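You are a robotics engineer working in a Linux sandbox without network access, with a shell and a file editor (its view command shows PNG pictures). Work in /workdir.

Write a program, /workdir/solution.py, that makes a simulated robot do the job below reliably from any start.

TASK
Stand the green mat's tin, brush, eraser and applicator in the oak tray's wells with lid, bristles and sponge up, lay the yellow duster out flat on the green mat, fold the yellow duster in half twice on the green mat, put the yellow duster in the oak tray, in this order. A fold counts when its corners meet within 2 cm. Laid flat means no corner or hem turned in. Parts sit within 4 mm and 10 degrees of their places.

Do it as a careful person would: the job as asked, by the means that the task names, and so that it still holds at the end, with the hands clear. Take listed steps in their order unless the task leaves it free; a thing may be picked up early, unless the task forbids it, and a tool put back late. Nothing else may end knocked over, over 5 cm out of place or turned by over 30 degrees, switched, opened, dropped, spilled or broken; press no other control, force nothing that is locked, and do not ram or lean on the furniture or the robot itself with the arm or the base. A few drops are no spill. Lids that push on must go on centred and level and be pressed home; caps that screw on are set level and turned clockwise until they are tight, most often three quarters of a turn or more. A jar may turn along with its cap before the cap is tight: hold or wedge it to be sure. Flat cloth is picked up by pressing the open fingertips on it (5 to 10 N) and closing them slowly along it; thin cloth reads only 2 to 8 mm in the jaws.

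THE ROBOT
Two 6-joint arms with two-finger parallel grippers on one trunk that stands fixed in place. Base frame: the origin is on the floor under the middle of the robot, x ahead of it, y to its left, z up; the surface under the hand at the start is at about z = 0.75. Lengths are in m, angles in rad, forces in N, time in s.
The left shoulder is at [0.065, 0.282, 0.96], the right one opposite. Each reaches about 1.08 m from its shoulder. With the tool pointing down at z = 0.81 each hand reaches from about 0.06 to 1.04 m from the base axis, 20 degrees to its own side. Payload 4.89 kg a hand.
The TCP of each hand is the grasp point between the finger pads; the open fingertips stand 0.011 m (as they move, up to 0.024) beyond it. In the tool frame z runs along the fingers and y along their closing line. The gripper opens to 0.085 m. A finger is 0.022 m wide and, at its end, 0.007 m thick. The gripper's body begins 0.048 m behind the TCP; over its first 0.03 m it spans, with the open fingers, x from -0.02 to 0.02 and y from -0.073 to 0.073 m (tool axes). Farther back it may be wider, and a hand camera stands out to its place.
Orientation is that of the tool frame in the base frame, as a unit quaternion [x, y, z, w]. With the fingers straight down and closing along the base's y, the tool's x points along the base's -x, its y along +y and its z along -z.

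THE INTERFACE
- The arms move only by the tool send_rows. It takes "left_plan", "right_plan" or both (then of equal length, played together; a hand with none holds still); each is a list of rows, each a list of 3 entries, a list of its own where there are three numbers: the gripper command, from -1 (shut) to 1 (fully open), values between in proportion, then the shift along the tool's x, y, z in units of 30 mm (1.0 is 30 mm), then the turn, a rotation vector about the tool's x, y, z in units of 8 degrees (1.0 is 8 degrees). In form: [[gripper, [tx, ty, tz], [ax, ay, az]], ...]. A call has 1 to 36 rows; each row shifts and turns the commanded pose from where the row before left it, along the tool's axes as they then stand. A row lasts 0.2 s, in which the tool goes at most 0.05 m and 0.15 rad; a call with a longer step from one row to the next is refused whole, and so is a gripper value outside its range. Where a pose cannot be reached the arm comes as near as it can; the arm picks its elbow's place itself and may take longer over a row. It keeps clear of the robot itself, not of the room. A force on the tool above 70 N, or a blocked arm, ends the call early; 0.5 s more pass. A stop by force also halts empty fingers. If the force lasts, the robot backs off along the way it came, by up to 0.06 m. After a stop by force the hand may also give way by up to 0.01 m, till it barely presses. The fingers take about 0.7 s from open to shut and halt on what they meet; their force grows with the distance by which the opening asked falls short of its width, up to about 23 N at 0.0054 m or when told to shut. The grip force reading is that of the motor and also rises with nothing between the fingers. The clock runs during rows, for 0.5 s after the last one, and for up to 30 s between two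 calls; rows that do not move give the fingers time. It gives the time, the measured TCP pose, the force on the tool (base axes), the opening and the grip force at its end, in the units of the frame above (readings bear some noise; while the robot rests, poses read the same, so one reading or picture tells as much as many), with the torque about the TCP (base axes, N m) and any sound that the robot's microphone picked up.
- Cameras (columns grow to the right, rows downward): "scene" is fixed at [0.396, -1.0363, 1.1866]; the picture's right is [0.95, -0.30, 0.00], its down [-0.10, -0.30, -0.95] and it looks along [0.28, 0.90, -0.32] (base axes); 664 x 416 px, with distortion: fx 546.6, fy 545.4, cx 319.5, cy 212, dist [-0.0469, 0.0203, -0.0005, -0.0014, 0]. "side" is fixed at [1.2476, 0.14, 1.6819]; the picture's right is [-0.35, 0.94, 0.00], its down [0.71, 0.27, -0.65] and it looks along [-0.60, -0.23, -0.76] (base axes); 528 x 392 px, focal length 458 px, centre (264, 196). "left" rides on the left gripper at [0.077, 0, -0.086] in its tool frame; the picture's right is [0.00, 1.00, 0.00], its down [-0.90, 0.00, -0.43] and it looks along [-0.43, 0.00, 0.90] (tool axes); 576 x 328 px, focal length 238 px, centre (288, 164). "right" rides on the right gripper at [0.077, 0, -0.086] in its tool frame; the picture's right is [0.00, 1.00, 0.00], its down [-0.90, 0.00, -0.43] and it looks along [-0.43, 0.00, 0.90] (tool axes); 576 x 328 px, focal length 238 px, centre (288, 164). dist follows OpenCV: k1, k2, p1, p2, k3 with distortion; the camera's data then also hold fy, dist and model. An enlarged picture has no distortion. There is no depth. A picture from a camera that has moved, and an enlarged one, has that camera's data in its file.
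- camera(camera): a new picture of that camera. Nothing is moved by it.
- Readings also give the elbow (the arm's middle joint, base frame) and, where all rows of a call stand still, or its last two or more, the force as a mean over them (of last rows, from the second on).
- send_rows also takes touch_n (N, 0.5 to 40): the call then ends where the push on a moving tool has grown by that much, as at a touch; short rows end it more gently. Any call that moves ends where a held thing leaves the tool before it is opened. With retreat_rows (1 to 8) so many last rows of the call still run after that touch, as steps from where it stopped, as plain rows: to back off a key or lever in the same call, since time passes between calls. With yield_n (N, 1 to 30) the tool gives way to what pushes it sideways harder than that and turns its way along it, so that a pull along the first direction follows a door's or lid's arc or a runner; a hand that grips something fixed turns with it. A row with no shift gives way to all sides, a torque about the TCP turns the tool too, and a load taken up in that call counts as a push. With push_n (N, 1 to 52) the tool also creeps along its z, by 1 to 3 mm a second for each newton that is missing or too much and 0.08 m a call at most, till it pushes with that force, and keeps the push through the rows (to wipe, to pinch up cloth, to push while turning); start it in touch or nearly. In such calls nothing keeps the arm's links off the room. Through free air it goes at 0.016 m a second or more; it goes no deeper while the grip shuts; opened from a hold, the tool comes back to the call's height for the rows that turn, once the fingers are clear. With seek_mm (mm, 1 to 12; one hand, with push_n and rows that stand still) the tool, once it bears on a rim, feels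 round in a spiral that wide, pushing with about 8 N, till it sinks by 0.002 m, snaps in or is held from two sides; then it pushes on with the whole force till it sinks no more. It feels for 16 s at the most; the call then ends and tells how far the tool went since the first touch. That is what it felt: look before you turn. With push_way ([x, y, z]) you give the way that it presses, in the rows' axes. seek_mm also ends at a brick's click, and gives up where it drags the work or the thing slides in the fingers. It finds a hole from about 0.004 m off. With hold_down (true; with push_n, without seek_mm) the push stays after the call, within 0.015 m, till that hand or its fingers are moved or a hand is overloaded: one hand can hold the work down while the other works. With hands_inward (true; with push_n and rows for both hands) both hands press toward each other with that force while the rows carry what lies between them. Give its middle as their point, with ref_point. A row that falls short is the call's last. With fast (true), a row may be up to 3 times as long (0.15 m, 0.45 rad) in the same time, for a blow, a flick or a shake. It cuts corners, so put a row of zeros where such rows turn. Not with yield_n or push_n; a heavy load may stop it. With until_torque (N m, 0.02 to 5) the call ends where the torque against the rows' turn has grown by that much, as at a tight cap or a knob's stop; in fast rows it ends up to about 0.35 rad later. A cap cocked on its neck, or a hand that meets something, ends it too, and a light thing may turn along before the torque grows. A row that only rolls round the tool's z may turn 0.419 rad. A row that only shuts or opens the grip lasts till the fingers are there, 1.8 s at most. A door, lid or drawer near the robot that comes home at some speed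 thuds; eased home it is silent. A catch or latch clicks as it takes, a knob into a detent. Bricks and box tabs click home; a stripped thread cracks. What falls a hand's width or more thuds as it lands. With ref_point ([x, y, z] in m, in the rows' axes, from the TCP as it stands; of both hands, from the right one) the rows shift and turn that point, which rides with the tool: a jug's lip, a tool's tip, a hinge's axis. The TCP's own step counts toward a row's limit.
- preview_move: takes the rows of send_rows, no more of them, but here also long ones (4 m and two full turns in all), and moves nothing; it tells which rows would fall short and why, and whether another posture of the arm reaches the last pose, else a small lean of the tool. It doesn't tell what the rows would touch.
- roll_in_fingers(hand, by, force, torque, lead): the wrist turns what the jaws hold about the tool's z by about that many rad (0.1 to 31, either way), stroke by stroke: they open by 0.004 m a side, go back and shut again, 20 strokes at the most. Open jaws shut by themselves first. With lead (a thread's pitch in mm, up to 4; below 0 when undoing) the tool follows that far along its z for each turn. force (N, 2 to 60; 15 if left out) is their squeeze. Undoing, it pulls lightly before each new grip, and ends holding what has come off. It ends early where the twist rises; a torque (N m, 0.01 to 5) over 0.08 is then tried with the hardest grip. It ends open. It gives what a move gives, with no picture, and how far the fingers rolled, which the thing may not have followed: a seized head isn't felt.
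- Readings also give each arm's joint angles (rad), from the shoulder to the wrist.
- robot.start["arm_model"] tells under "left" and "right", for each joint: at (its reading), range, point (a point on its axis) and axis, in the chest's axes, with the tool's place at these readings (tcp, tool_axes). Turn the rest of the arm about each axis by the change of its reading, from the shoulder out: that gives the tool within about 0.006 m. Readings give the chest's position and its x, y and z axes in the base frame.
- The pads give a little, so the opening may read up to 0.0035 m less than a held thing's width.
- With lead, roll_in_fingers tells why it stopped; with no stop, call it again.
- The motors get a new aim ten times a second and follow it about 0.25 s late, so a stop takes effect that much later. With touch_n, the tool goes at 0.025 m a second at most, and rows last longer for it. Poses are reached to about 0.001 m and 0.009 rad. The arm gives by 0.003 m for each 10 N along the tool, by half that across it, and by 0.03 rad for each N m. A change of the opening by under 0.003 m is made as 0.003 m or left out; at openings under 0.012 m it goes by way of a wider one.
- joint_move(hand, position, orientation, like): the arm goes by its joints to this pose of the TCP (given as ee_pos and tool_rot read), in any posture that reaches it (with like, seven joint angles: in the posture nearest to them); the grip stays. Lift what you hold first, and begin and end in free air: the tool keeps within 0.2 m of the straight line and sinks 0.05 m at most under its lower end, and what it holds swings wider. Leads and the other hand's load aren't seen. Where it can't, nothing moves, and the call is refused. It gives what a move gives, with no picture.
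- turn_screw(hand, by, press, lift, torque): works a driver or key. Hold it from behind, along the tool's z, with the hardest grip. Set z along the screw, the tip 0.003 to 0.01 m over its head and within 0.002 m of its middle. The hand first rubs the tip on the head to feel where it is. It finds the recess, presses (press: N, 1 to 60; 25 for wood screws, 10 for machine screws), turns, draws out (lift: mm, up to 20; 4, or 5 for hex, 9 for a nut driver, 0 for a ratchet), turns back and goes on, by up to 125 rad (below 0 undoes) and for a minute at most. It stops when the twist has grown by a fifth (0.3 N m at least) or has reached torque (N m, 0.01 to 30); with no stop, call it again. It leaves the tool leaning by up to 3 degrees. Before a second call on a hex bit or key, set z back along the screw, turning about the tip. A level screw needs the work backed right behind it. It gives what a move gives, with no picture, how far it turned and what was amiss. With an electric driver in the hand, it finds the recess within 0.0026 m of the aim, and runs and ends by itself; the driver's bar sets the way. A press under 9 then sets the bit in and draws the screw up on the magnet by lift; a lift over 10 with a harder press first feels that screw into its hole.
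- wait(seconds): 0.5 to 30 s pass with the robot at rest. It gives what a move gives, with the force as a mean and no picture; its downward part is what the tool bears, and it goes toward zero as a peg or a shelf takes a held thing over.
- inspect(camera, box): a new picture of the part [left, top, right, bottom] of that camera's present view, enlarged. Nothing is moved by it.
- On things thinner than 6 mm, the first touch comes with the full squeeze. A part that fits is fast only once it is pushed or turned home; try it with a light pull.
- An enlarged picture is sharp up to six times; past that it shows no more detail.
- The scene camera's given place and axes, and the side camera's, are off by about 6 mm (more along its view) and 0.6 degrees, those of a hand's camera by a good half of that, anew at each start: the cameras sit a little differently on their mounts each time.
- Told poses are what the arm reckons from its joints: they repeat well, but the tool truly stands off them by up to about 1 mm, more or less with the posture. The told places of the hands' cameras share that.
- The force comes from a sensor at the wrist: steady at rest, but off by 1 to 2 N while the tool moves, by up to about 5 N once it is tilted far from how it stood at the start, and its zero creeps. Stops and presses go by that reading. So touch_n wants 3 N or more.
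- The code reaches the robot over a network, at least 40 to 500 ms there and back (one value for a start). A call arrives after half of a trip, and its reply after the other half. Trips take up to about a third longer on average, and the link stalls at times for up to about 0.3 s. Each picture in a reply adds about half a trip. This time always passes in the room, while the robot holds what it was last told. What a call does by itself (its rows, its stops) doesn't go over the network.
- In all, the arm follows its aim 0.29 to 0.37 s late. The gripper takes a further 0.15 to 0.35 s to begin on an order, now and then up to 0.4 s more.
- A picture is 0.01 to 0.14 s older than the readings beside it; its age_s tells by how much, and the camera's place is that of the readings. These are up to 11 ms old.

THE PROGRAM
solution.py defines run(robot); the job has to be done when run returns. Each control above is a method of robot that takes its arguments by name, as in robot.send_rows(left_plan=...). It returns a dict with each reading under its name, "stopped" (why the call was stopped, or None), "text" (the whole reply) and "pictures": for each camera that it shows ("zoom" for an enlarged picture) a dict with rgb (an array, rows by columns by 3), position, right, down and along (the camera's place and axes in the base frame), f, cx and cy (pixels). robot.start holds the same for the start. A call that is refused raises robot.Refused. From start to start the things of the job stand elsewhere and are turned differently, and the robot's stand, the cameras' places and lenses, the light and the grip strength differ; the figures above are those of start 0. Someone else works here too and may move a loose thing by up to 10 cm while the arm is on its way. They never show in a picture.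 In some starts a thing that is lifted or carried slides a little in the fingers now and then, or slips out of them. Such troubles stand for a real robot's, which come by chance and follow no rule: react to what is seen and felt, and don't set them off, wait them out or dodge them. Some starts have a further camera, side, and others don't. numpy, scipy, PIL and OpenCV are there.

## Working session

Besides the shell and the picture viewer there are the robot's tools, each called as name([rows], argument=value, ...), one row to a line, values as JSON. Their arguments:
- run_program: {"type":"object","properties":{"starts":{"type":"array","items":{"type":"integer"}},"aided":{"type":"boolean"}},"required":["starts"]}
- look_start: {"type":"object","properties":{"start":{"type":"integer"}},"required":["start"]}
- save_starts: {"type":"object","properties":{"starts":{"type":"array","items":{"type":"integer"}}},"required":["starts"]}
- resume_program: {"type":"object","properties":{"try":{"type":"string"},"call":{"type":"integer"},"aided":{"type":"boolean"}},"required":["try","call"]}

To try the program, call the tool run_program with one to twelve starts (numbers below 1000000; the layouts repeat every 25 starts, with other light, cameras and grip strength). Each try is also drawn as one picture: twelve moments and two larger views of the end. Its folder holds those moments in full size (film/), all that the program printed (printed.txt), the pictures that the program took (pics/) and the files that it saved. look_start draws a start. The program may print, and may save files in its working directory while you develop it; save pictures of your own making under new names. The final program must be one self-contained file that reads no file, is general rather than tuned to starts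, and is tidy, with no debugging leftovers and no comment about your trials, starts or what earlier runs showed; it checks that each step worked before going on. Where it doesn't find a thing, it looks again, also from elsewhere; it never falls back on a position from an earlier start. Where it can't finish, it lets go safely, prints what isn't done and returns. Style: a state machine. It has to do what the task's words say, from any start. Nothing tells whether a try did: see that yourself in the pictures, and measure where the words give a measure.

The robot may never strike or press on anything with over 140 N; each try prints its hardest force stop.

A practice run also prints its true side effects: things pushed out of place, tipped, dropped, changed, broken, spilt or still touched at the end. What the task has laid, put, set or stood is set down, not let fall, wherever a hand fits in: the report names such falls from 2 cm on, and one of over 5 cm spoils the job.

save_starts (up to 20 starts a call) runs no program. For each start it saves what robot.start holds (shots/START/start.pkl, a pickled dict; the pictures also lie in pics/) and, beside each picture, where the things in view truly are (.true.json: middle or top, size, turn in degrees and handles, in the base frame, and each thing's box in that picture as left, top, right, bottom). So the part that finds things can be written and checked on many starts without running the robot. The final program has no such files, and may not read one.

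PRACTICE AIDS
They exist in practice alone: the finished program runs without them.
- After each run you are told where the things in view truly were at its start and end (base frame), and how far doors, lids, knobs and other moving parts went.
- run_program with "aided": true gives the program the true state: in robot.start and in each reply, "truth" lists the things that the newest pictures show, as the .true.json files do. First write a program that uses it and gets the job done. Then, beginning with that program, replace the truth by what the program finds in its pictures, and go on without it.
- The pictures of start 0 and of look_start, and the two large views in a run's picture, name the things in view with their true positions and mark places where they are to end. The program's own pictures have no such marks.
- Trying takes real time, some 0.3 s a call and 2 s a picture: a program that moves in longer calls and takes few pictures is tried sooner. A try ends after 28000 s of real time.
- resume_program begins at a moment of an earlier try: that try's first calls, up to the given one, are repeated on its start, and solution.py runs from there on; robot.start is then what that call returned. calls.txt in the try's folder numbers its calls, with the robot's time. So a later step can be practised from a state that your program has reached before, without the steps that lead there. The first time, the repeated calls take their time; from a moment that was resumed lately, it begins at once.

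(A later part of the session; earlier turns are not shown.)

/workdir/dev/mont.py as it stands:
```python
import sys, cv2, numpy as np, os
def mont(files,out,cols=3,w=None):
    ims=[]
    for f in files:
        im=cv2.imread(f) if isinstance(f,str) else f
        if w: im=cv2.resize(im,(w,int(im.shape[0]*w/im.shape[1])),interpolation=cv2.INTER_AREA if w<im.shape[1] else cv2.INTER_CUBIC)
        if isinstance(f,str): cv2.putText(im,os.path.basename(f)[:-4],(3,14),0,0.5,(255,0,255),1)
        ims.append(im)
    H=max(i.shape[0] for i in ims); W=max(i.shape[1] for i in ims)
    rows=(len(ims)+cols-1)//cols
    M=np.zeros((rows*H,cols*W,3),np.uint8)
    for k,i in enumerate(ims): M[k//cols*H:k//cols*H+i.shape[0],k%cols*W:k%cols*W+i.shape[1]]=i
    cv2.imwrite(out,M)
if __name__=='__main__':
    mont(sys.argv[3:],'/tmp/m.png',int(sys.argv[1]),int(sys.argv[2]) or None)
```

```bash
cd /workdir; cat > dev/p1_motion.py <<'E'
import math

import cv2
import numpy as np
from scipy import ndimage, optimize
from scipy.spatial.transform import Rotation

# ---------------------------------------------------------------- geometry

HANDS = ("left", "right")
OTHER = {"left": "right", "right": "left"}
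SIDE = {"left": 1.0, "right": -1.0}
SHOULDER = {h: np.array([0.06, 0.42 * SIDE[h], 0.96]) for h in HANDS}
WRIST_OFFSET, WRIST_LINK, TOOL_LENGTH = 0.134, 0.100, 0.242
MAX_SPAN = 0.800            # shoulder to wrist, a little short of a straight elbow
MAX_ROLL = 2.95             # of the last joint
OPEN = 0.085
UP = np.array([0.0, 0.0, 1.0])
CAMERA_AT = np.array([0.077, 0.0, -0.086])
CAMERA_PITCH = 0.445        # between a hand camera's view and the fingers


def unit(v):
    v = np.asarray(v, float)
    return v / max(np.linalg.norm(v), 1e-12)


def heading(v):
    return math.atan2(v[1], v[0])


def along(angle):
    return np.array([math.cos(angle), math.sin(angle)])


def across(v):
    return np.array([-v[1], v[0]])


def at(xy, z):
    return np.array([xy[0], xy[1], z])


def wrap(angle, period=2 * math.pi):
    return (angle + period / 2) % period - period / 2


def apart(a, b):
    return float(np.linalg.norm(np.asarray(a) - np.asarray(b)))


def turn(rotvec):
    return Rotation.from_rotvec(rotvec).as_matrix()


def tool(yaw=0.0, lean=(0.0, 0.0)):
    """Fingers down, camera behind the heading `yaw`, then the tips leant along `lean` (rad)."""
    return turn([lean[1], -lean[0], 0.0]) @ turn(UP * yaw) @ np.diag([-1.0, 1.0, -1.0])


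def fingertip(gap):
    """How far the fingertips stand beyond the TCP at this opening."""
    return float(np.interp(gap, [0, 0.02, 0.04, 0.06, OPEN], [0.0239, 0.0241, 0.0222, 0.0187, 0.011]))


def posture(hand, p, rot):
    """Shoulder-to-wrist span, last joint's angle and distance from the wrist's singularity."""
    w = p - TOOL_LENGTH * rot[:, 2] - SHOULDER[hand]
    swing = heading(w) + SIDE[hand] * math.asin(min(1.0, WRIST_OFFSET / math.hypot(w[0], w[1])))
    ahead, normal = at(along(swing), 0), at(across(along(swing)), 0)
    link = np.cross(rot[:, 2], normal)
    freedom = np.linalg.norm(link)
    elbow_side = w - WRIST_LINK * link / freedom
    roll = math.atan2(link @ rot[:, 1], -link @ rot[:, 0])
    return math.hypot(elbow_side @ ahead, elbow_side[2]), roll, freedom


def reachable(hand, p, rot):
    span, roll, freedom = posture(hand, p, rot)
    return 0.2 < span <= MAX_SPAN and abs(roll) <= MAX_ROLL and freedom > 0.3


def outward(hand, p):
    return unit((np.asarray(p)[:2] - SHOULDER[hand][:2]))


def reaching(hand, p, yaw, lean=(0.0, 0.0)):
    """The tool's axes for `yaw` and `lean`, leant outward as far as it takes to reach p."""
    for extra in np.arange(0.0, 1.5, 0.02):
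        rot = tool(yaw, np.asarray(lean) + extra * outward(hand, p))
        if posture(hand, p, rot)[0] <= MAX_SPAN:
            break
    return rot


def segment(hand, start, goal, step, rows=None):
    """Poses on the straight way between two poses, rolling the way that the last joint allows."""
    (p, rot), (q, end) = start, goal
    axis = np.cross(rot[:, 2], end[:, 2])
    swing = unit(axis) * math.atan2(np.linalg.norm(axis), rot[:, 2] @ end[:, 2])
    rest = (turn(swing) @ rot).T @ end
    twist = math.atan2(rest[1, 0], rest[0, 0])
    rolled = posture(hand, q, end)[1] - posture(hand, p, rot)[1]
    twist += 2 * math.pi * round((rolled - twist) / (2 * math.pi))
    angle = math.hypot(np.linalg.norm(swing), twist)
    n = rows or max(1, math.ceil(apart(p, q) / step), math.ceil(angle / 0.14))
    return [(p + (q - p) * k / n, turn(swing * k / n) @ rot @ turn(UP * twist * k / n))
            for k in range(1, n + 1)]


# ---------------------------------------------------------------- the robot

class Setback(Exception):
    """A step did not turn out as planned."""


class Rig:
    """Absolute moves and pictures on top of the robot's relative rows."""

    def __init__(self, robot):
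        self.robot = robot
        self.reply = robot.start
        self.aim = {h: self.pose(h) for h in HANDS}
        self.asked = {h: min(OPEN, self.gap(h)) for h in HANDS}

    def pose(self, hand):
        return (np.array(self.reply[hand + "_ee_pos"], float),
                Rotation.from_quat(self.reply[hand + "_tool_rot"]).as_matrix())

    def gap(self, hand):
        return float(self.reply[hand + "_finger_gap"])

    def force(self, hand):
        return np.array(self.reply[hand + "_wrist_force"], float)

    def play(self, paths, gaps=None, **options):
        """Run lists of poses (and openings), one row each; returns why it stopped, or None."""
        count = max(len(path) for path in paths.values())
        for first in range(0, count, 36):
            plans = {}
            for hand, path in paths.items():
                plans[hand + "_plan"] = plan = []
                for k in range(first, min(first + 36, count)):
                    (p, rot), (q, end) = self.aim[hand], path[min(k, len(path) - 1)]
                    if gaps and hand in gaps:
                        self.asked[hand] = gaps[hand][min(k, len(gaps[hand]) - 1)]
                    plan.append([float(np.clip(2 * self.asked[hand] / OPEN - 1, -1, 1)),
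                                 (rot.T @ (q - p) / 0.03).tolist(),
                                 (Rotation.from_matrix(rot.T @ end).as_rotvec() / math.radians(8)).tolist()])
                    self.aim[hand] = (q, end)
            self.reply = self.robot.send_rows(**plans, **options)
            stopped = self.reply["stopped"]
            for hand in paths:
                if stopped or options or apart(self.aim[hand][0], self.pose(hand)[0]) > 0.006:
                    self.aim[hand] = self.pose(hand)
            if stopped:
                return stopped
        return None

    def route(self, ways, step=0.045):
        """Rows through each hand's list of poses; the hands pass their poses together."""
        paths = {hand: [] for hand in ways}
        for k in range(max(len(poses) for poses in ways.values())):
            legs = {hand: (paths[hand][-1] if paths[hand] else self.aim[hand], poses[min(k, len(poses) - 1)])
                    for hand, poses in ways.items()}
            rows = max(len(segment(hand, *leg, step)) for hand, leg in legs.items())
            for hand, leg in legs.items():
                paths[hand] += segment(hand, *leg, step, rows)
        return paths

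    def go(self, hand, *poses, step=0.045, gap=None, **options):
        return self.play(self.route({hand: poses}, step), None if gap is None else {hand: [gap]}, **options)

    def fingers(self, hands, gaps):
        return self.play({h: [self.aim[h]] * len(gaps) for h in hands}, {h: gaps for h in hands})
E
cat > dev/dbg.py <<'E'
import json, time, numpy as np, cv2, os
class Spy:
    """logs calls"""
    def __init__(s,robot):
        s._r=robot; s.start=robot.start; s.Refused=robot.Refused; s.n=0; s.f=open('log.txt','w'); s.truth={}; s.t0=time.time(); s._note(robot.start); s.time=robot.start.get('time',0)
    def _note(s,r):
        for t in r.get('truth',[]) or []:
            if 'centre' in t: s.truth[t['name']]=t
        s.time=r.get('time',getattr(s,'time',0))
    def __getattr__(s,name):
        fn=getattr(s._r,name)
        def call(**kw):
            s.n+=1; t=time.time()
            r=fn(**kw); s._note(r)
            short={k:(len(v) if k.endswith('_plan') else v) for k,v in kw.items()}
            keys=[k for k in r if k not in('text','truth','pictures') and not any(x in k for x in('elbow','chest','allow','torque','tool_rot','angles'))]
            s.f.write(f'{s.n} {name} {short} real={time.time()-t:.1f} '+' '.join(f'{k}={r[k]}' for k in keys)+'\n'); s.f.flush()
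            return r
        return call
    def thing(s,name):
        return next(t for n,t in s.truth.items() if name in n)
def cl(rig,tag,cam='side'):
    r=rig.robot.camera(camera=cam); t=rig.robot.thing('duster')
    print('%s [call %d t=%.0f]'%(tag,rig.robot.n,rig.robot.time), t['own_corners'],t['lies_open'],t['top_z'],'gaps',rig.gap('left'),rig.gap('right'))
    return np.array(t['own_corners'])
E
cat > solution.py <<'E'
import sys, os, time
sys.path.insert(0,'/workdir/dev')
from p1_motion import *
from dbg import *
def run(robot):
    robot=Spy(robot); r=Rig(robot); r.asked['left']=0
    P=lambda h,x,y,z,yaw=0,lean=(0,0):(np.array([x,y,z]),reaching(h,np.array([x,y,z]),yaw,lean))
    def st(tag,h='right'): print(tag,r.aim[h][0].round(4),r.pose(h)[0],r.force(h),r.reply['stopped'])
    r.go('right',P('right',0.6,-0.45,0.80)); st('free')
    r.go('right',P('right',0.6,-0.45,0.765),step=0.005); st('press')
    r.go('right',P('right',0.6,-0.45,0.80),step=0.02); st('free')
    r.go('right',P('right',0.6,-0.45,0.76),step=0.005,touch_n=4); st('touch')
    r.go('right',P('right',0.6,-0.45,0.80),step=0.02); st('free')
    r.go('right',(np.array([1.0,-0.45,1.1]),tool())); st('short'); print(r.reply['text'][-600:])
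    r.go('right',P('right',0.5,-0.55,1.1)); st('free')
    for k in range(4):
        yaw=[0,math.pi/2,-math.pi*0.95,-math.pi/2][k]
        r.go('left',P('left',0.6,-0.1,1.2,yaw),P('left',0.76,-0.28,1.17,yaw),step=0.04)
        cl(r,'hang')
        r.go('left',P('left',0.76,-0.28,1.11,yaw),P('left',0.5,-0.2,0.80,yaw),step=0.025)
        r.go('right',P('right',0.72,-0.36,1.0))
        cl(r,'laid','right')
        r.go('right',P('right',0.5,-0.55,1.1))
        r.go('left',P('left',0.58,-0.22,1.2,yaw))
E
```

```text
(no output)
```

resume_program(try="004_start0", call=30, aided=true)

```text
start 0: the program ran to its end; ended at 131 s after 36 calls; force stops 0; side effects: polishing cloth is still touched; picture: runs/006_start0/film.png
truly, at the start (base frame, m): red dubbin tin middle [0.521, 0.118, 0.773], turned 77.0 degrees; goat-hair buffing brush middle [0.54, 0.037, 0.779], turned -4.0 degrees; sponge-tipped applicator middle [0.542, -0.092, 0.794], turned -90.0 degrees; suede eraser middle [0.527, -0.018, 0.781], turned 10.0 degrees; yellow duster middle [0.605, 0.263, 0.768], its own corners [[0.503, 0.282, 0.759], [0.525, 0.203, 0.759], [0.692, 0.275, 0.751], [0.612, 0.379, 0.751]], 28% lying open; green mat top [0.7, -0.31, 0.759], turned 180.0 degrees; oak tray top [0.808, 0.025, 0.765], turned 180.0 degrees; green mat middle [0.7, -0.19, 0.754], turned -90.0 degrees; steel applicator holder middle [0.542, -0.092, 0.766], turned -90.0 degrees; canvas white lid middle [0.8, 0.31, 0.764], turned -105.0 degrees; canvas white tin middle [0.8, 0.31, 0.758], turned -105.0 degrees; oak valet tray middle [0.762, 0.025, 0.774], turned -90.0 degrees; black polish lid middle [0.81, 0.21, 0.764], turned -80.0 degrees; black polish dauber middle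 [0.812, 0.43, 0.764], turned 10.0 degrees; black polish tin middle [0.81, 0.21, 0.758], turned -80.0 degrees; white-bristled dauber middle [0.813, 0.49, 0.764], turned 5.0 degrees
truly, at the end (base frame, m): red dubbin tin middle [0.521, 0.118, 0.773], turned 77.0 degrees; goat-hair buffing brush middle [0.54, 0.037, 0.779], turned -4.0 degrees; sponge-tipped applicator middle [0.542, -0.092, 0.794], turned -90.0 degrees; suede eraser middle [0.527, -0.018, 0.781], turned 10.0 degrees; yellow duster middle [0.597, -0.248, 1.002], its own corners [[0.59, -0.224, 0.927], [0.583, -0.214, 1.178], [0.642, -0.224, 0.957], [0.592, -0.295, 0.821]], 16% lying open; green mat top [0.7, -0.31, 0.759], turned 180.0 degrees; oak tray top [0.808, 0.025, 0.765], turned 180.0 degrees; beige rag middle [0.642, -0.669, 0.767], its own corners [[0.653, -0.675, 0.753], [0.725, -0.716, 0.753], [0.574, -0.772, 0.757], [0.57, -0.629, 0.753]], 38% lying open; black-bristled shoe brush middle [0.781, -0.631, 0.768], turned -108.0 degrees
free [ 0.6  -0.45  0.8 ] [ 0.5992 -0.45    0.7995] [ 0.5 -0.3  0.5] None
press [ 0.6   -0.45   0.765] [ 0.5997 -0.4499  0.7694] [-4.  -0.6 14.7] None
free [ 0.6  -0.45  0.8 ] [ 0.5994 -0.45    0.7995] [-0.3  0.1  0.1] None
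touch [ 0.6002 -0.45    0.7698] [ 0.6002 -0.45    0.7698] [ 0.3 -0.9  0.2] stopped in row 9 (right hand): the force on the tool changed by as much as was asked; the commanded pose now lies on the row's line, as far along as the tool got
free [ 0.6  -0.45  0.8 ] [ 0.5992 -0.4507  0.7998] [ 0.1 -0.6 -0.2] None
short [ 0.9209 -0.4511  1.0416] [ 0.9209 -0.4511  1.0416] [-0.1 -0.6 -0.5] None
, -0.4511, 1.0416]
right_tool_rot: [0.0, 1.0, 0.001, 0.002]
right_wrist_force: [-0.1, -0.6, -0.5]
right_torque: [0.08, -0.01, 0.0]
right_finger_gap: 0.0852
right_finger_force: 0.0
right_joint angles: [-0.194, 1.145, 0.0, 0.04, 1.187, 1.569, -0.194]
right_elbow: [0.441, -0.487, 1.1361]
right hand out of reach, approached as far as the arm can: row 10 (row 10: joint 3 at its end (1 is at the shoulder); short by 0.014 m and 0.0 rad)
right joints allow a turn about the tool's z of: [3.142, -2.793]
chest position: [0.0001, 0.0, 0.9599]
chest axes: [[1.0, 0.0, 0.0], [0.0, 1.0, 0.0], [0.0, 0.0, 1.0]]
free [ 0.5  -0.55  1.1 ] [ 0.5004 -0.5501  1.1003] [ 0.2 -0.3 -0.3] None
hang [call 9 t=61] [[0.753, -0.339, 0.911], [0.76, -0.293, 1.151], [0.77, -0.299, 0.944], [0.861, -0.295, 0.811]] 0.16 1.179 gaps 0.0016 0.0852
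laid [call 12 t=69] [[0.658, -0.283, 0.759], [0.489, -0.201, 0.78], [0.682, -0.278, 0.797], [0.865, -0.256, 0.771]] 0.38 0.81 gaps 0.0016 0.0852
hang [call 16 t=80] [[0.791, -0.259, 0.887], [0.768, -0.301, 1.161], [0.804, -0.29, 0.925], [0.711, -0.279, 0.777]] 0.17 1.168 gaps 0.0016 0.0852
laid [call 19 t=88] [[0.738, -0.241, 0.762], [0.501, -0.213, 0.78], [0.701, -0.247, 0.784], [0.697, -0.233, 0.759]] 0.28 0.807 gaps 0.0016 0.0852
hang [call 24 t=103] [[0.742, -0.292, 0.897], [0.779, -0.288, 1.161], [0.769, -0.238, 0.913], [0.73, -0.328, 0.785]] 0.16 1.167 gaps 0.0016 0.0852
laid [call 27 t=110] [[0.67, -0.267, 0.767], [0.512, -0.201, 0.78], [0.673, -0.214, 0.799], [0.751, -0.347, 0.764]] 0.35 0.801 gaps 0.0016 0.0852
hang [call 31 t=119] [[0.793, -0.335, 0.916], [0.771, -0.282, 1.151], [0.771, -0.272, 0.92], [0.829, -0.366, 0.805]] 0.16 1.176 gaps 0.0016 0.0852
laid [call 34 t=126] [[0.671, -0.267, 0.76], [0.502, -0.192, 0.781], [0.668, -0.217, 0.76], [0.81, -0.335, 0.766]] 0.36 0.805 gaps 0.0016 0.0852
```

```bash
cd /workdir; ls runs/006_start0/pics; python3 dev/mont.py 2 700 $(ls runs/006_start0/pics/*right.png | tail -n 4 )
```

```text
038_scene.json
038_scene.png
050_side.json
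050_side.png
054_right.json
054_right.png
059_side.json
059_side.png
063_right.json
063_right.png
070_side.json
070_side.png
074_right.json
074_right.png
079_side.json
079_side.png
083_right.json
083_right.png
```

View /tmp/m.png

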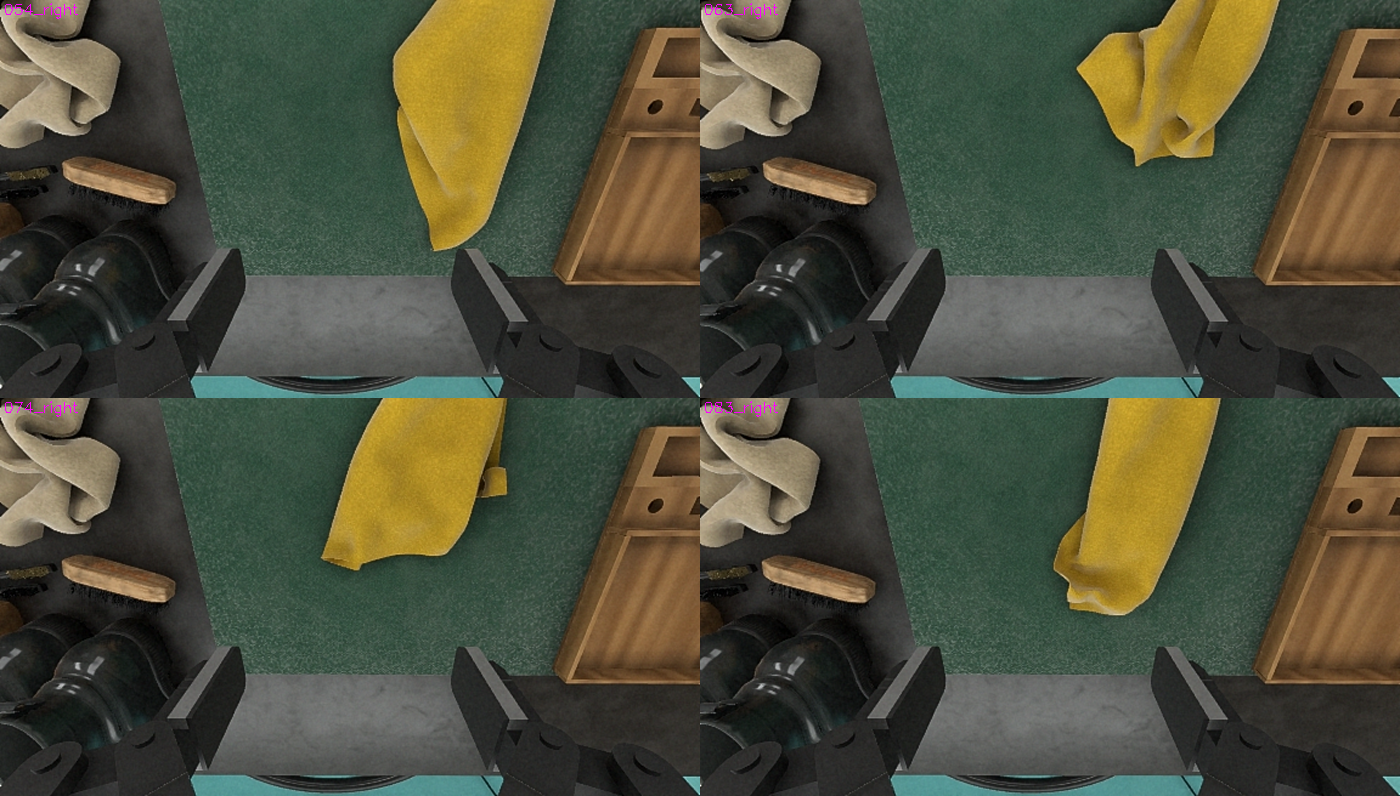

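```bash
cd /workdir
cat > solution.py <<'E'
import sys, os, time
sys.path.insert(0,'/workdir/dev')
from p1_motion import *
from dbg import *
def level(az,pitch=0.0):
    z=at(along(az)*math.cos(pitch),-math.sin(pitch)); y=at(across(along(az)),0)*-1
    return np.column_stack([np.cross(y,z),y,z])
def run(robot):
    robot=Spy(robot); r=Rig(robot); r.asked['left']=0
    P=lambda h,x,y,z,yaw=0,lean=(0,0):(np.array([x,y,z]),reaching(h,np.array([x,y,z]),yaw,lean))
    R=level(0.6); print(R, posture('right',np.array([0.45,-0.25,0.92]),R))
    r.go('right',P('right',0.5,-0.45,1.0,2.0),(np.array([0.5,-0.3,0.93]),level(0.6,0.3)))
    r.go('left',P('left',0.58,-0.05,1.29,0),step=0.025)
    robot.wait(seconds=2)
    C=cl(r,'hang'); robot.camera(camera='right')
    tip=C[3]; rad=unit(tip[:2]-r.pose('left')[0][:2])
    az0=heading(outward('right',tip)); az=az0+np.clip(wrap(heading(rad)+math.pi/2-az0,math.pi),-0.8,0.8)
    print('rad',heading(rad),'az',az)
    R=level(az,0.1); g=tip+UP*0.014-at(rad,0)*0.004
    r.go('right',(g-R[:,2]*0.10,R),gap=0.06); C=cl(r,'pre','right'); tip=C[3]; g=tip+UP*0.014-at(rad,0)*0.004
    r.go('right',(g-R[:,2]*0.005,R),step=0.03); cl(r,'at','right')
    r.fingers(['right'],[0]); cl(r,'shut','right'); cl(r,'shut','scene')
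    # stretch
    d=unit([0.7,-0.7]); n=across(d); mid=np.array([0.68,-0.32]); half=0.182
    def both(c,z,half=half,lean=0.0):
        a,b=c-d*half,c+d*half
        return {'left':[P('left',*a,z,heading(d),d*lean)],'right':[P('right',*b,z,heading(d),-d*lean)]}
    w=both(mid-n*0.2,1.02,0.15)
    print([posture(h,*w[h][0]) for h in w])
    r.play(r.route(w,0.03)); cl(r,'up'); robot.camera(camera='scene')
    for hf in (0.17,0.18,0.185,0.19):
        r.play(r.route(both(mid-n*0.2,1.02,hf),0.01)); cl(r,'stretch %.3f'%hf); print(r.force('left'),r.force('right'))
        if abs(r.force('left')[:2]@d)>1.5: break
    robot.camera(camera='scene'); robot.camera(camera='right')
E
```

```text
(no output)
```

resume_program(try="004_start0", call=30, aided=true)

```text
start 0: the program ran to its end; ended at 75 s after 26 calls; force stops 0; side effects: polishing cloth is still touched; picture: runs/007_start0/film.png
truly, at the start (base frame, m): red dubbin tin middle [0.521, 0.118, 0.773], turned 77.0 degrees; goat-hair buffing brush middle [0.54, 0.037, 0.779], turned -4.0 degrees; sponge-tipped applicator middle [0.542, -0.092, 0.794], turned -90.0 degrees; suede eraser middle [0.527, -0.018, 0.781], turned 10.0 degrees; yellow duster middle [0.605, 0.263, 0.768], its own corners [[0.503, 0.282, 0.759], [0.525, 0.203, 0.759], [0.692, 0.275, 0.751], [0.612, 0.379, 0.751]], 28% lying open; green mat top [0.7, -0.31, 0.759], turned 180.0 degrees; oak tray top [0.808, 0.025, 0.765], turned 180.0 degrees; green mat middle [0.7, -0.19, 0.754], turned -90.0 degrees; steel applicator holder middle [0.542, -0.092, 0.766], turned -90.0 degrees; canvas white lid middle [0.8, 0.31, 0.764], turned -105.0 degrees; canvas white tin middle [0.8, 0.31, 0.758], turned -105.0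 degrees; oak valet tray middle [0.762, 0.025, 0.774], turned -90.0 degrees; black polish lid middle [0.81, 0.21, 0.764], turned -80.0 degrees; black polish dauber middle [0.812, 0.43, 0.764], turned 10.0 degrees; black polish tin middle [0.81, 0.21, 0.758], turned -80.0 degrees; white-bristled dauber middle [0.813, 0.49, 0.764], turned 5.0 degrees
truly, at the end (base frame, m): red dubbin tin middle [0.521, 0.118, 0.773], turned 77.0 degrees; goat-hair buffing brush middle [0.54, 0.037, 0.779], turned -4.0 degrees; sponge-tipped applicator middle [0.542, -0.092, 0.794], turned -90.0 degrees; suede eraser middle [0.527, -0.018, 0.781], turned 10.0 degrees; yellow duster middle [0.537, -0.465, 0.955], its own corners [[0.535, -0.462, 0.797], [0.396, -0.32, 1.0], [0.538, -0.466, 0.85], [0.684, -0.607, 1.005]], 22% lying open; green mat top [0.7, -0.31, 0.759], turned 180.0 degrees; oak tray top [0.808, 0.025, 0.765], turned 180.0 degrees; beige rag middle [0.642, -0.669, 0.767], its own corners [[0.653, -0.675, 0.753], [0.725, -0.716, 0.753], [0.574, -0.772, 0.757], [0.57, -0.629, 0.753]], 38% lying open; black-bristled shoe brush middle [0.781, -0.631, 0.768], turned -108.0 degrees; brass wire brush middle [0.772, -0.801, 0.76], turned -83.0 degrees; black detail brush middle [0.795, -0.824, 0.76], turned -85.0 degrees; left black boot middle [0.976, -0.647, 0.835], turned 1.0 degrees; steel applicator holder middle [0.542, -0.092, 0.766], turned -90.0 degrees; right red sneaker middle [0.735, -0.897, 0.801], turned -41.0 degrees; right black boot middle [0.968, -0.753, 0.835], turned -6.0 degrees; green mat middle [0.7, -0.19, 0.754], turned -90.0 degrees
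[[ 0.          0.56464247  0.82533561]
 [ 0.         -0.82533561  0.56464247]
 [ 1.         -0.         -0.        ]] (0.19738000562039104, 3.141592653589793, np.float64(0.3688293679857808))
hang [call 5 t=58] [[0.574, -0.085, 1.015], [0.569, -0.052, 1.27], [0.596, -0.055, 1.048], [0.651, -0.055, 0.914]] 0.16 1.294 gaps 0.0016 0.0852
rad -0.06871188311290763 az 1.353258300969846
pre [call 8 t=60] [[0.575, -0.083, 1.014], [0.57, -0.052, 1.27], [0.595, -0.052, 1.048], [0.657, -0.053, 0.915]] 0.16 1.294 gaps 0.0016 0.0604
at [call 10 t=62] [[0.575, -0.083, 1.014], [0.57, -0.052, 1.27], [0.596, -0.052, 1.047], [0.656, -0.052, 0.914]] 0.16 1.294 gaps 0.0016 0.0604
shut [call 12 t=64] [[0.573, -0.087, 1.015], [0.57, -0.052, 1.27], [0.595, -0.055, 1.047], [0.654, -0.044, 0.913]] 0.16 1.294 gaps 0.0016 0.0016
shut [call 13 t=64] [[0.573, -0.087, 1.015], [0.57, -0.052, 1.27], [0.594, -0.055, 1.047], [0.654, -0.044, 0.913]] 0.16 1.294 gaps 0.0016 0.0016
[(0.7976746622423283, -0.17943449956511803, np.float64(0.9999801526726227)), (0.573788630763118, 0.31417782325794086, np.float64(1.0))]
up [call 15 t=69] [[0.5, -0.492, 0.78], [0.425, -0.349, 1.0], [0.531, -0.487, 0.825], [0.655, -0.578, 1.006]] 0.27 1.029 gaps 0.0016 0.0016
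stretch 0.170 [call 18 t=71] [[0.511, -0.482, 0.788], [0.411, -0.335, 1.0], [0.532, -0.475, 0.829], [0.67, -0.593, 1.005]] 0.25 1.029 gaps 0.0016 0.0016
[-0.2 -0.4  0. ] [-0.6 -0.5  0.2]
stretch 0.180 [call 20 t=72] [[0.532, -0.463, 0.79], [0.403, -0.327, 1.0], [0.541, -0.465, 0.836], [0.677, -0.599, 1.005]] 0.22 1.029 gaps 0.0016 0.0016
[-0.5 -0.4  0.4] [-0.2 -0.3  0.3]
stretch 0.185 [call 22 t=74] [[0.533, -0.463, 0.793], [0.4, -0.324, 1.0], [0.541, -0.465, 0.84], [0.68, -0.603, 1.005]] 0.21 1.029 gaps 0.0016 0.0016
[-0.1 -0.3  0. ] [-0.8 -0.5  0.5]
stretch 0.190 [call 24 t=75] [[0.531, -0.466, 0.797], [0.396, -0.32, 1.0], [0.533, -0.47, 0.85], [0.684, -0.607, 1.005]] 0.22 1.029 gaps 0.0016 0.0016
[-0.5 -0.3 -0.2] [-0.4 -0.1 -0.1]
```

```bash
cd /workdir; python3 dev/mont.py 4 480 $(ls runs/007_start0/pics/*.png | tail -n +2 )
```

```text
(no output)
```

View /tmp/m.png

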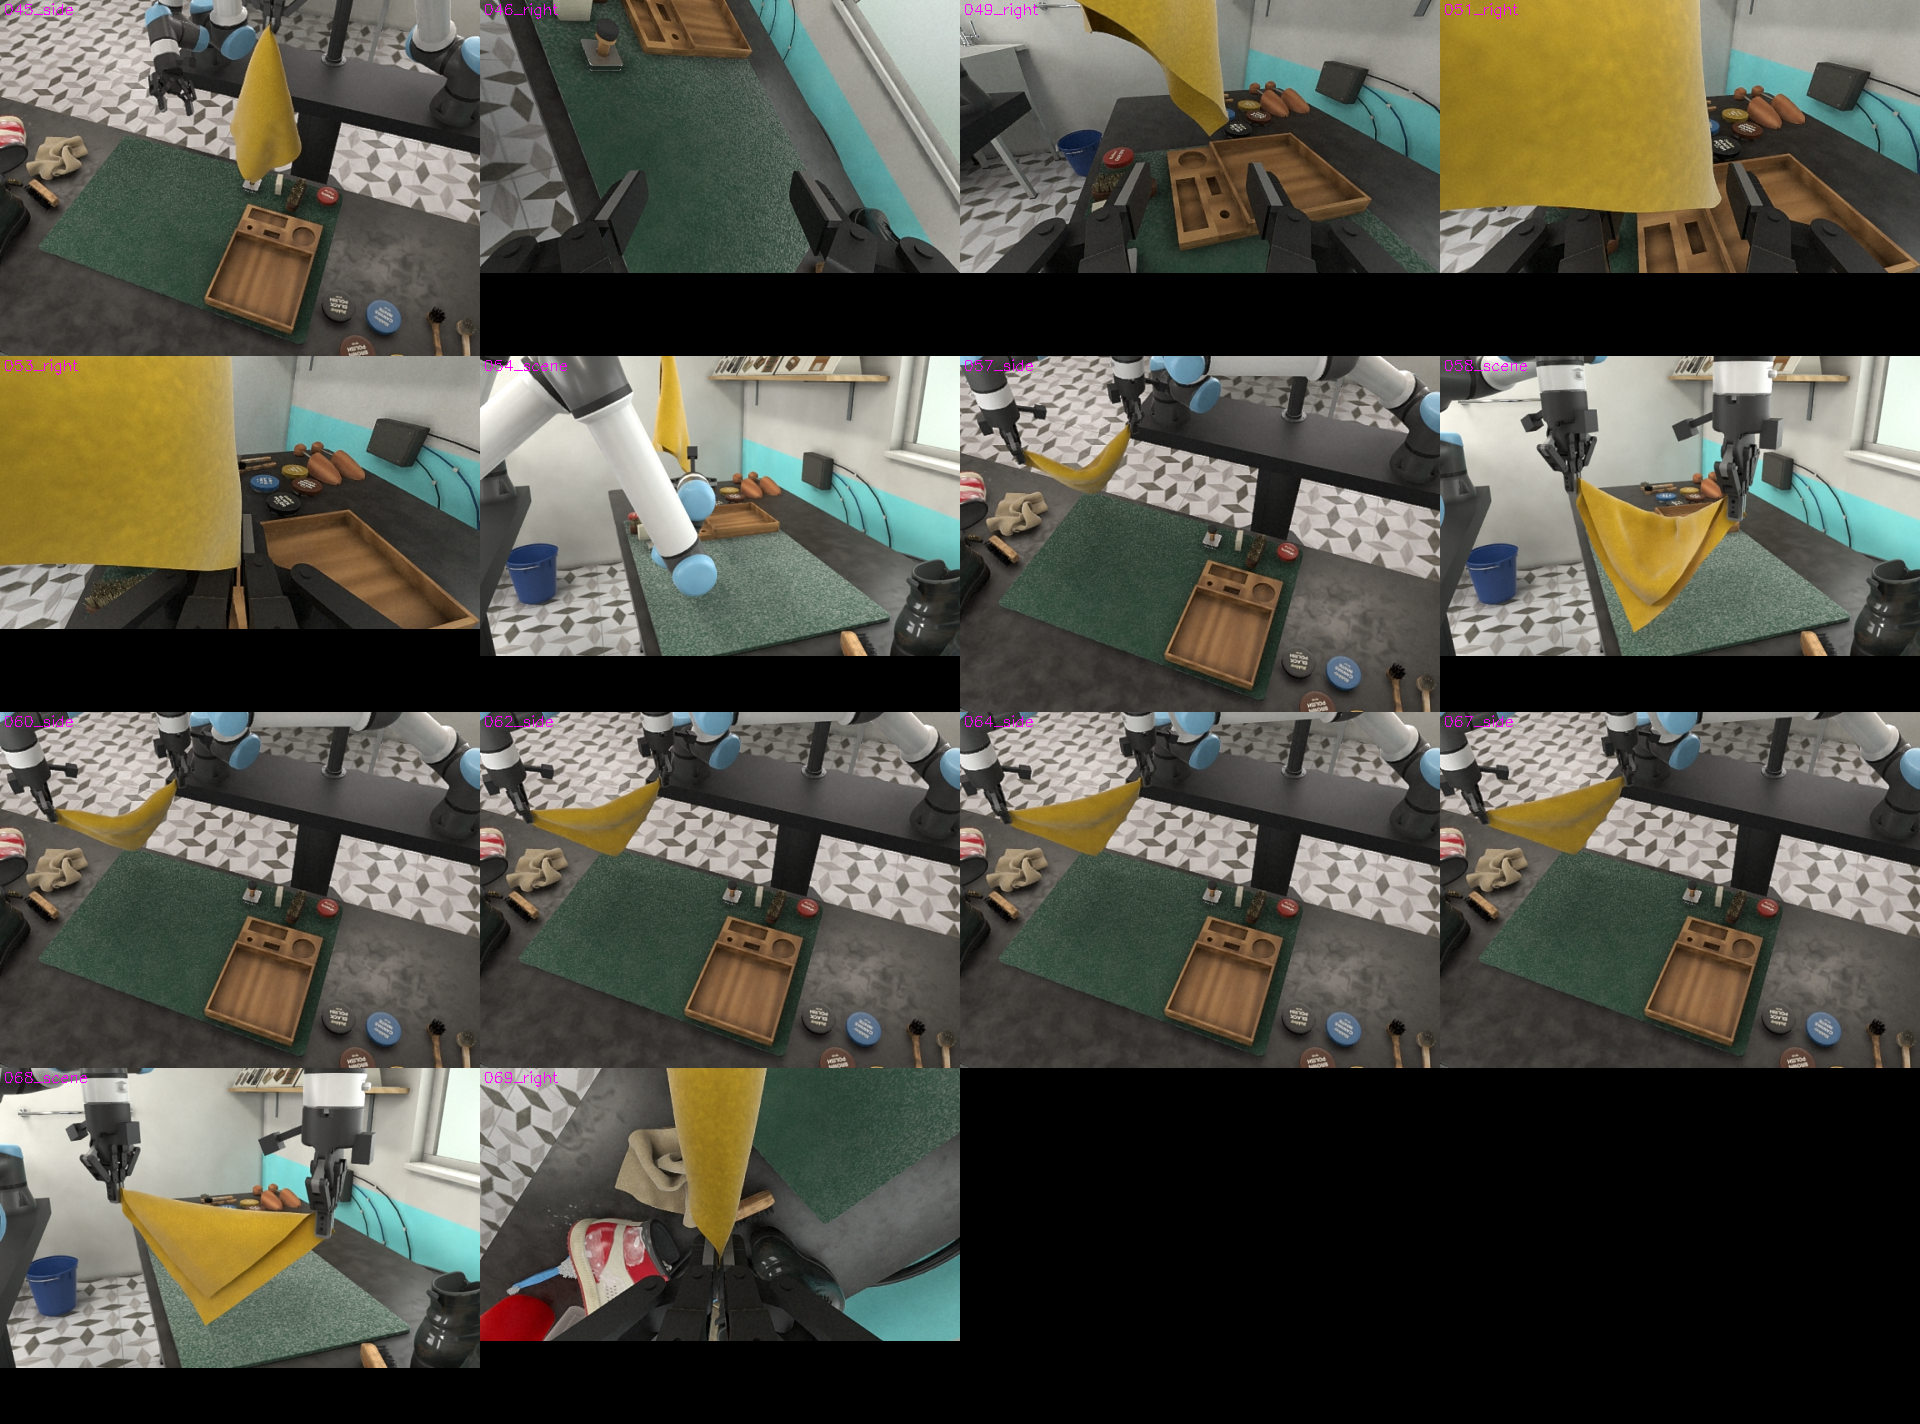

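```bash
cd /workdir
cat > solution.py <<'E'
import sys, os, time
sys.path.insert(0,'/workdir/dev')
from p1_motion import *
from dbg import *
MAT=0.759
def run(robot):
    robot=Spy(robot); r=Rig(robot); r.asked['left']=0; r.asked['right']=0
    P=lambda h,x,y,z,yaw=0,lean=(0,0):(np.array([x,y,z]),reaching(h,np.array([x,y,z]),yaw,lean))
    d=unit([0.7,-0.7]); n=across(d); mid=np.array([0.68,-0.32]); half=0.19
    def both(cs,half=half,lean=0.0):
        return {'left':[P('left',*(c-d*half),z,heading(d),d*lean) for c,z in cs],'right':[P('right',*(c+d*half),z,heading(d),-d*lean) for c,z in cs]}
    r.play(r.route(both([(mid+n*0.24,1.03)]),0.03)); cl(r,'over')
    r.play(r.route(both([(mid+n*0.24,0.985),(mid+n*0.03,0.82),(mid-n*0.0,0.79)]),0.015)); cl(r,'laid')
    r.fingers(HANDS,[0.025]); cl(r,'open')
    r.play(r.route(both([(mid,0.795)],0.24),0.015)); 
    r.play(r.route(both([(mid,0.9)],0.24)))
    r.play(r.route({'left':[P('left',0.5,0.1,1.0)],'right':[P('right',0.66,-0.32,1.1)]}))
    C=cl(r,'tri','right')
    # pinch apex, closing along the outward direction
    tip=C[0][:2]; o=unit(tip-mid)
    g=tip-o*0.012; yaw=heading(o)-math.pi/2; gap=0.035
    r.go('right',P('right',*g,0.80,yaw),gap=gap)
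    r.go('right',P('right',*g,MAT+fingertip(gap)-0.002,yaw),step=0.008); print(r.force('right')); cl(r,'press','right')
    gaps=list(np.linspace(gap,0,8))+[0,0]
    r.play({'right':[P('right',*g,MAT+fingertip(x)-0.002,yaw) for x in gaps]},{'right':gaps}); print(r.force('right')); cl(r,'shut','right')
    r.go('right',P('right',*(g-o*0.02),0.84,yaw),step=0.02); cl(r,'lift','right'); cl(r,'lift')
E
```

```text
(no output)
```

resume_program(try="007_start0", call=26, aided=true)

```text
start 0: the program ran to its end; ended at 66 s after 18 calls; force stops 0; side effects: polishing cloth is still touched; picture: runs/008_start0/film.png
truly, at the start (base frame, m): red dubbin tin middle [0.521, 0.118, 0.773], turned 77.0 degrees; goat-hair buffing brush middle [0.54, 0.037, 0.779], turned -4.0 degrees; sponge-tipped applicator middle [0.542, -0.092, 0.794], turned -90.0 degrees; suede eraser middle [0.527, -0.018, 0.781], turned 10.0 degrees; yellow duster middle [0.605, 0.263, 0.768], its own corners [[0.503, 0.282, 0.759], [0.525, 0.203, 0.759], [0.692, 0.275, 0.751], [0.612, 0.379, 0.751]], 28% lying open; green mat top [0.7, -0.31, 0.759], turned 180.0 degrees; oak tray top [0.808, 0.025, 0.765], turned 180.0 degrees; green mat middle [0.7, -0.19, 0.754], turned -90.0 degrees; steel applicator holder middle [0.542, -0.092, 0.766], turned -90.0 degrees; canvas white lid middle [0.8, 0.31, 0.764], turned -105.0 degrees; canvas white tin middle [0.8, 0.31, 0.758], turned -105.0 degrees; oak valet tray middle [0.762, 0.025, 0.774], turned -90.0 degrees; black polish lid middle [0.81, 0.21, 0.764], turned -80.0 degrees; black polish dauber middle [0.812, 0.43, 0.764], turned 10.0 degrees; black polish tin middle [0.81, 0.21, 0.758], turned -80.0 degrees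; white-bristled dauber middle [0.813, 0.49, 0.764], turned 5.0 degrees
truly, at the end (base frame, m): red dubbin tin middle [0.521, 0.118, 0.773], turned 77.0 degrees; goat-hair buffing brush middle [0.54, 0.037, 0.779], turned -4.0 degrees; sponge-tipped applicator middle [0.542, -0.092, 0.794], turned -90.0 degrees; suede eraser middle [0.527, -0.018, 0.781], turned 10.0 degrees; yellow duster middle [0.653, -0.085, 0.804], its own corners [[0.674, -0.108, 0.793], [0.54, -0.189, 0.759], [0.716, -0.083, 0.815], [0.721, 0.057, 0.788]], 34% lying open; green mat top [0.7, -0.31, 0.759], turned 180.0 degrees; oak tray top [0.803, 0.009, 0.778], turned -174.0 degrees; green mat middle [0.7, -0.19, 0.754], turned -90.0 degrees; steel applicator holder middle [0.542, -0.092, 0.766], turned -90.0 degrees; oak valet tray middle [0.758, 0.005, 0.79], turned -84.0 degrees; black polish lid middle [0.81, 0.21, 0.764], turned -80.0 degrees; canvas white lid middle [0.8, 0.31, 0.764], turned -105.0 degrees; brown polish lid middle [0.9, 0.27, 0.764], turned -60.0 degrees
over [call 2 t=43] [[0.651, -0.043, 0.768], [0.706, -0.01, 1.011], [0.695, -0.031, 0.789], [0.749, 0.202, 0.751]] 0.32 1.034 gaps 0.0016 0.0
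laid [call 4 t=49] [[0.647, -0.064, 0.774], [0.536, -0.179, 0.77], [0.721, -0.037, 0.782], [0.727, 0.113, 0.783]] 0.47 0.821 gaps 0.0016 0.0
open [call 6 t=50] [[0.647, -0.064, 0.774], [0.536, -0.178, 0.77], [0.721, -0.038, 0.782], [0.727, 0.113, 0.783]] 0.46 0.821 gaps 0.0248 0.0248
tri [call 10 t=56] [[0.647, -0.064, 0.773], [0.533, -0.193, 0.763], [0.721, -0.038, 0.782], [0.727, 0.113, 0.783]] 0.47 0.82 gaps 0.0248 0.0248
[-7.1  6.2 19.1]
press [call 13 t=61] [[0.658, -0.064, 0.765], [0.537, -0.193, 0.766], [0.699, -0.044, 0.787], [0.731, 0.096, 0.774]] 0.39 0.818 gaps 0.0248 0.038
[-12.8  14.4  37.8]
shut [call 15 t=64] [[0.663, -0.07, 0.765], [0.54, -0.186, 0.766], [0.706, -0.053, 0.789], [0.732, 0.086, 0.77]] 0.36 0.818 gaps 0.0248 0.0196
lift [call 17 t=66] [[0.674, -0.108, 0.793], [0.54, -0.189, 0.759], [0.716, -0.083, 0.815], [0.721, 0.057, 0.788]] 0.34 0.839 gaps 0.0248 0.0168
lift [call 18 t=66] [[0.674, -0.108, 0.793], [0.54, -0.189, 0.759], [0.716, -0.083, 0.815], [0.721, 0.057, 0.788]] 0.34 0.839 gaps 0.0248 0.0168
```

```bash
cd /workdir; tail -n 3 runs/007_start0/calls.txt
```

```text
54 75.0 s camera
55 75.2 s camera
56 75.3 s camera
```

resume_program(try="007_start0", call=56, aided=true)

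```text
start 0: the program ran to its end; ended at 102 s after 18 calls; force stops 0; side effects: none; picture: runs/009_start0/film.png
truly, at the start (base frame, m): red dubbin tin middle [0.521, 0.118, 0.773], turned 77.0 degrees; goat-hair buffing brush middle [0.54, 0.037, 0.779], turned -4.0 degrees; sponge-tipped applicator middle [0.542, -0.092, 0.794], turned -90.0 degrees; suede eraser middle [0.527, -0.018, 0.781], turned 10.0 degrees; yellow duster middle [0.605, 0.263, 0.768], its own corners [[0.503, 0.282, 0.759], [0.525, 0.203, 0.759], [0.692, 0.275, 0.751], [0.612, 0.379, 0.751]], 28% lying open; green mat top [0.7, -0.31, 0.759], turned 180.0 degrees; oak tray top [0.808, 0.025, 0.765], turned 180.0 degrees; green mat middle [0.7, -0.19, 0.754], turned -90.0 degrees; steel applicator holder middle [0.542, -0.092, 0.766], turned -90.0 degrees; canvas white lid middle [0.8, 0.31, 0.764], turned -105.0 degrees; canvas white tin middle [0.8, 0.31, 0.758], turned -105.0 degrees; oak valet tray middle [0.762, 0.025, 0.774], turned -90.0 degrees; black polish lid middle [0.81, 0.21, 0.764], turned -80.0 degrees; black polish dauber middle [0.812, 0.43, 0.764], turned 10.0 degrees; black polish tin middle [0.81, 0.21, 0.758], turned -80.0 degrees; white-bristled dauber middle [0.813, 0.49, 0.764], turned 5.0 degrees
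truly, at the end (base frame, m): red dubbin tin middle [0.521, 0.118, 0.773], turned 77.0 degrees; goat-hair buffing brush middle [0.54, 0.037, 0.779], turned -4.0 degrees; sponge-tipped applicator middle [0.542, -0.092, 0.794], turned -90.0 degrees; suede eraser middle [0.527, -0.018, 0.781], turned 10.0 degrees; yellow duster middle [0.714, -0.288, 0.764], its own corners [[0.824, -0.183, 0.76], [0.536, -0.179, 0.76], [0.789, -0.217, 0.76], [0.81, -0.472, 0.76]], 58% lying open; green mat top [0.7, -0.31, 0.759], turned 180.0 degrees; oak tray top [0.808, 0.025, 0.765], turned 180.0 degrees; green mat middle [0.7, -0.19, 0.754], turned -90.0 degrees; oak valet tray middle [0.762, 0.025, 0.774], turned -90.0 degrees; steel applicator holder middle [0.542, -0.092, 0.766], turned -90.0 degrees; black polish lid middle [0.81, 0.21, 0.764], turned -80.0 degrees; black-bristled shoe brush middle [0.781, -0.631, 0.768], turned -108.0 degrees; canvas white lid middle [0.8, 0.31, 0.764], turned -105.0 degrees; canvas white tin middle [0.8, 0.31, 0.758], turned -105.0 degrees
over [call 2 t=79] [[0.848, -0.152, 0.809], [0.708, -0.009, 1.012], [0.848, -0.149, 0.855], [0.999, -0.295, 1.018]] 0.21 1.037 gaps 0.0016 0.0016
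laid [call 4 t=85] [[0.822, -0.183, 0.76], [0.537, -0.178, 0.77], [0.789, -0.217, 0.76], [0.827, -0.467, 0.776]] 0.5 0.801 gaps 0.0016 0.0016
open [call 6 t=87] [[0.822, -0.182, 0.76], [0.535, -0.181, 0.776], [0.789, -0.217, 0.76], [0.817, -0.458, 0.787]] 0.54 0.79 gaps 0.0248 0.0248
tri [call 10 t=92] [[0.822, -0.182, 0.76], [0.528, -0.188, 0.76], [0.789, -0.217, 0.76], [0.809, -0.475, 0.76]] 0.56 0.788 gaps 0.0248 0.0248
[-1.4 -0.3  8.4]
press [call 13 t=96] [[0.822, -0.182, 0.76], [0.528, -0.188, 0.76], [0.789, -0.217, 0.759], [0.809, -0.475, 0.76]] 0.56 0.788 gaps 0.0248 0.0352
[-0.2 -0.9  0.6]
shut [call 15 t=100] [[0.818, -0.188, 0.759], [0.536, -0.179, 0.76], [0.789, -0.217, 0.76], [0.811, -0.472, 0.76]] 0.58 0.79 gaps 0.0248 0.006
lift [call 17 t=101] [[0.824, -0.183, 0.76], [0.536, -0.179, 0.76], [0.789, -0.217, 0.76], [0.81, -0.472, 0.76]] 0.58 0.79 gaps 0.0248 0.0
lift [call 18 t=101] [[0.824, -0.183, 0.76], [0.536, -0.179, 0.76], [0.789, -0.217, 0.76], [0.81, -0.472, 0.76]] 0.58 0.79 gaps 0.0248 0.0
```

```bash
cd /workdir; python3 dev/mont.py 3 576 $(ls runs/009_start0/pics/*.png | tail -n 7 | head -n 6 )
```

```text
(no output)
```

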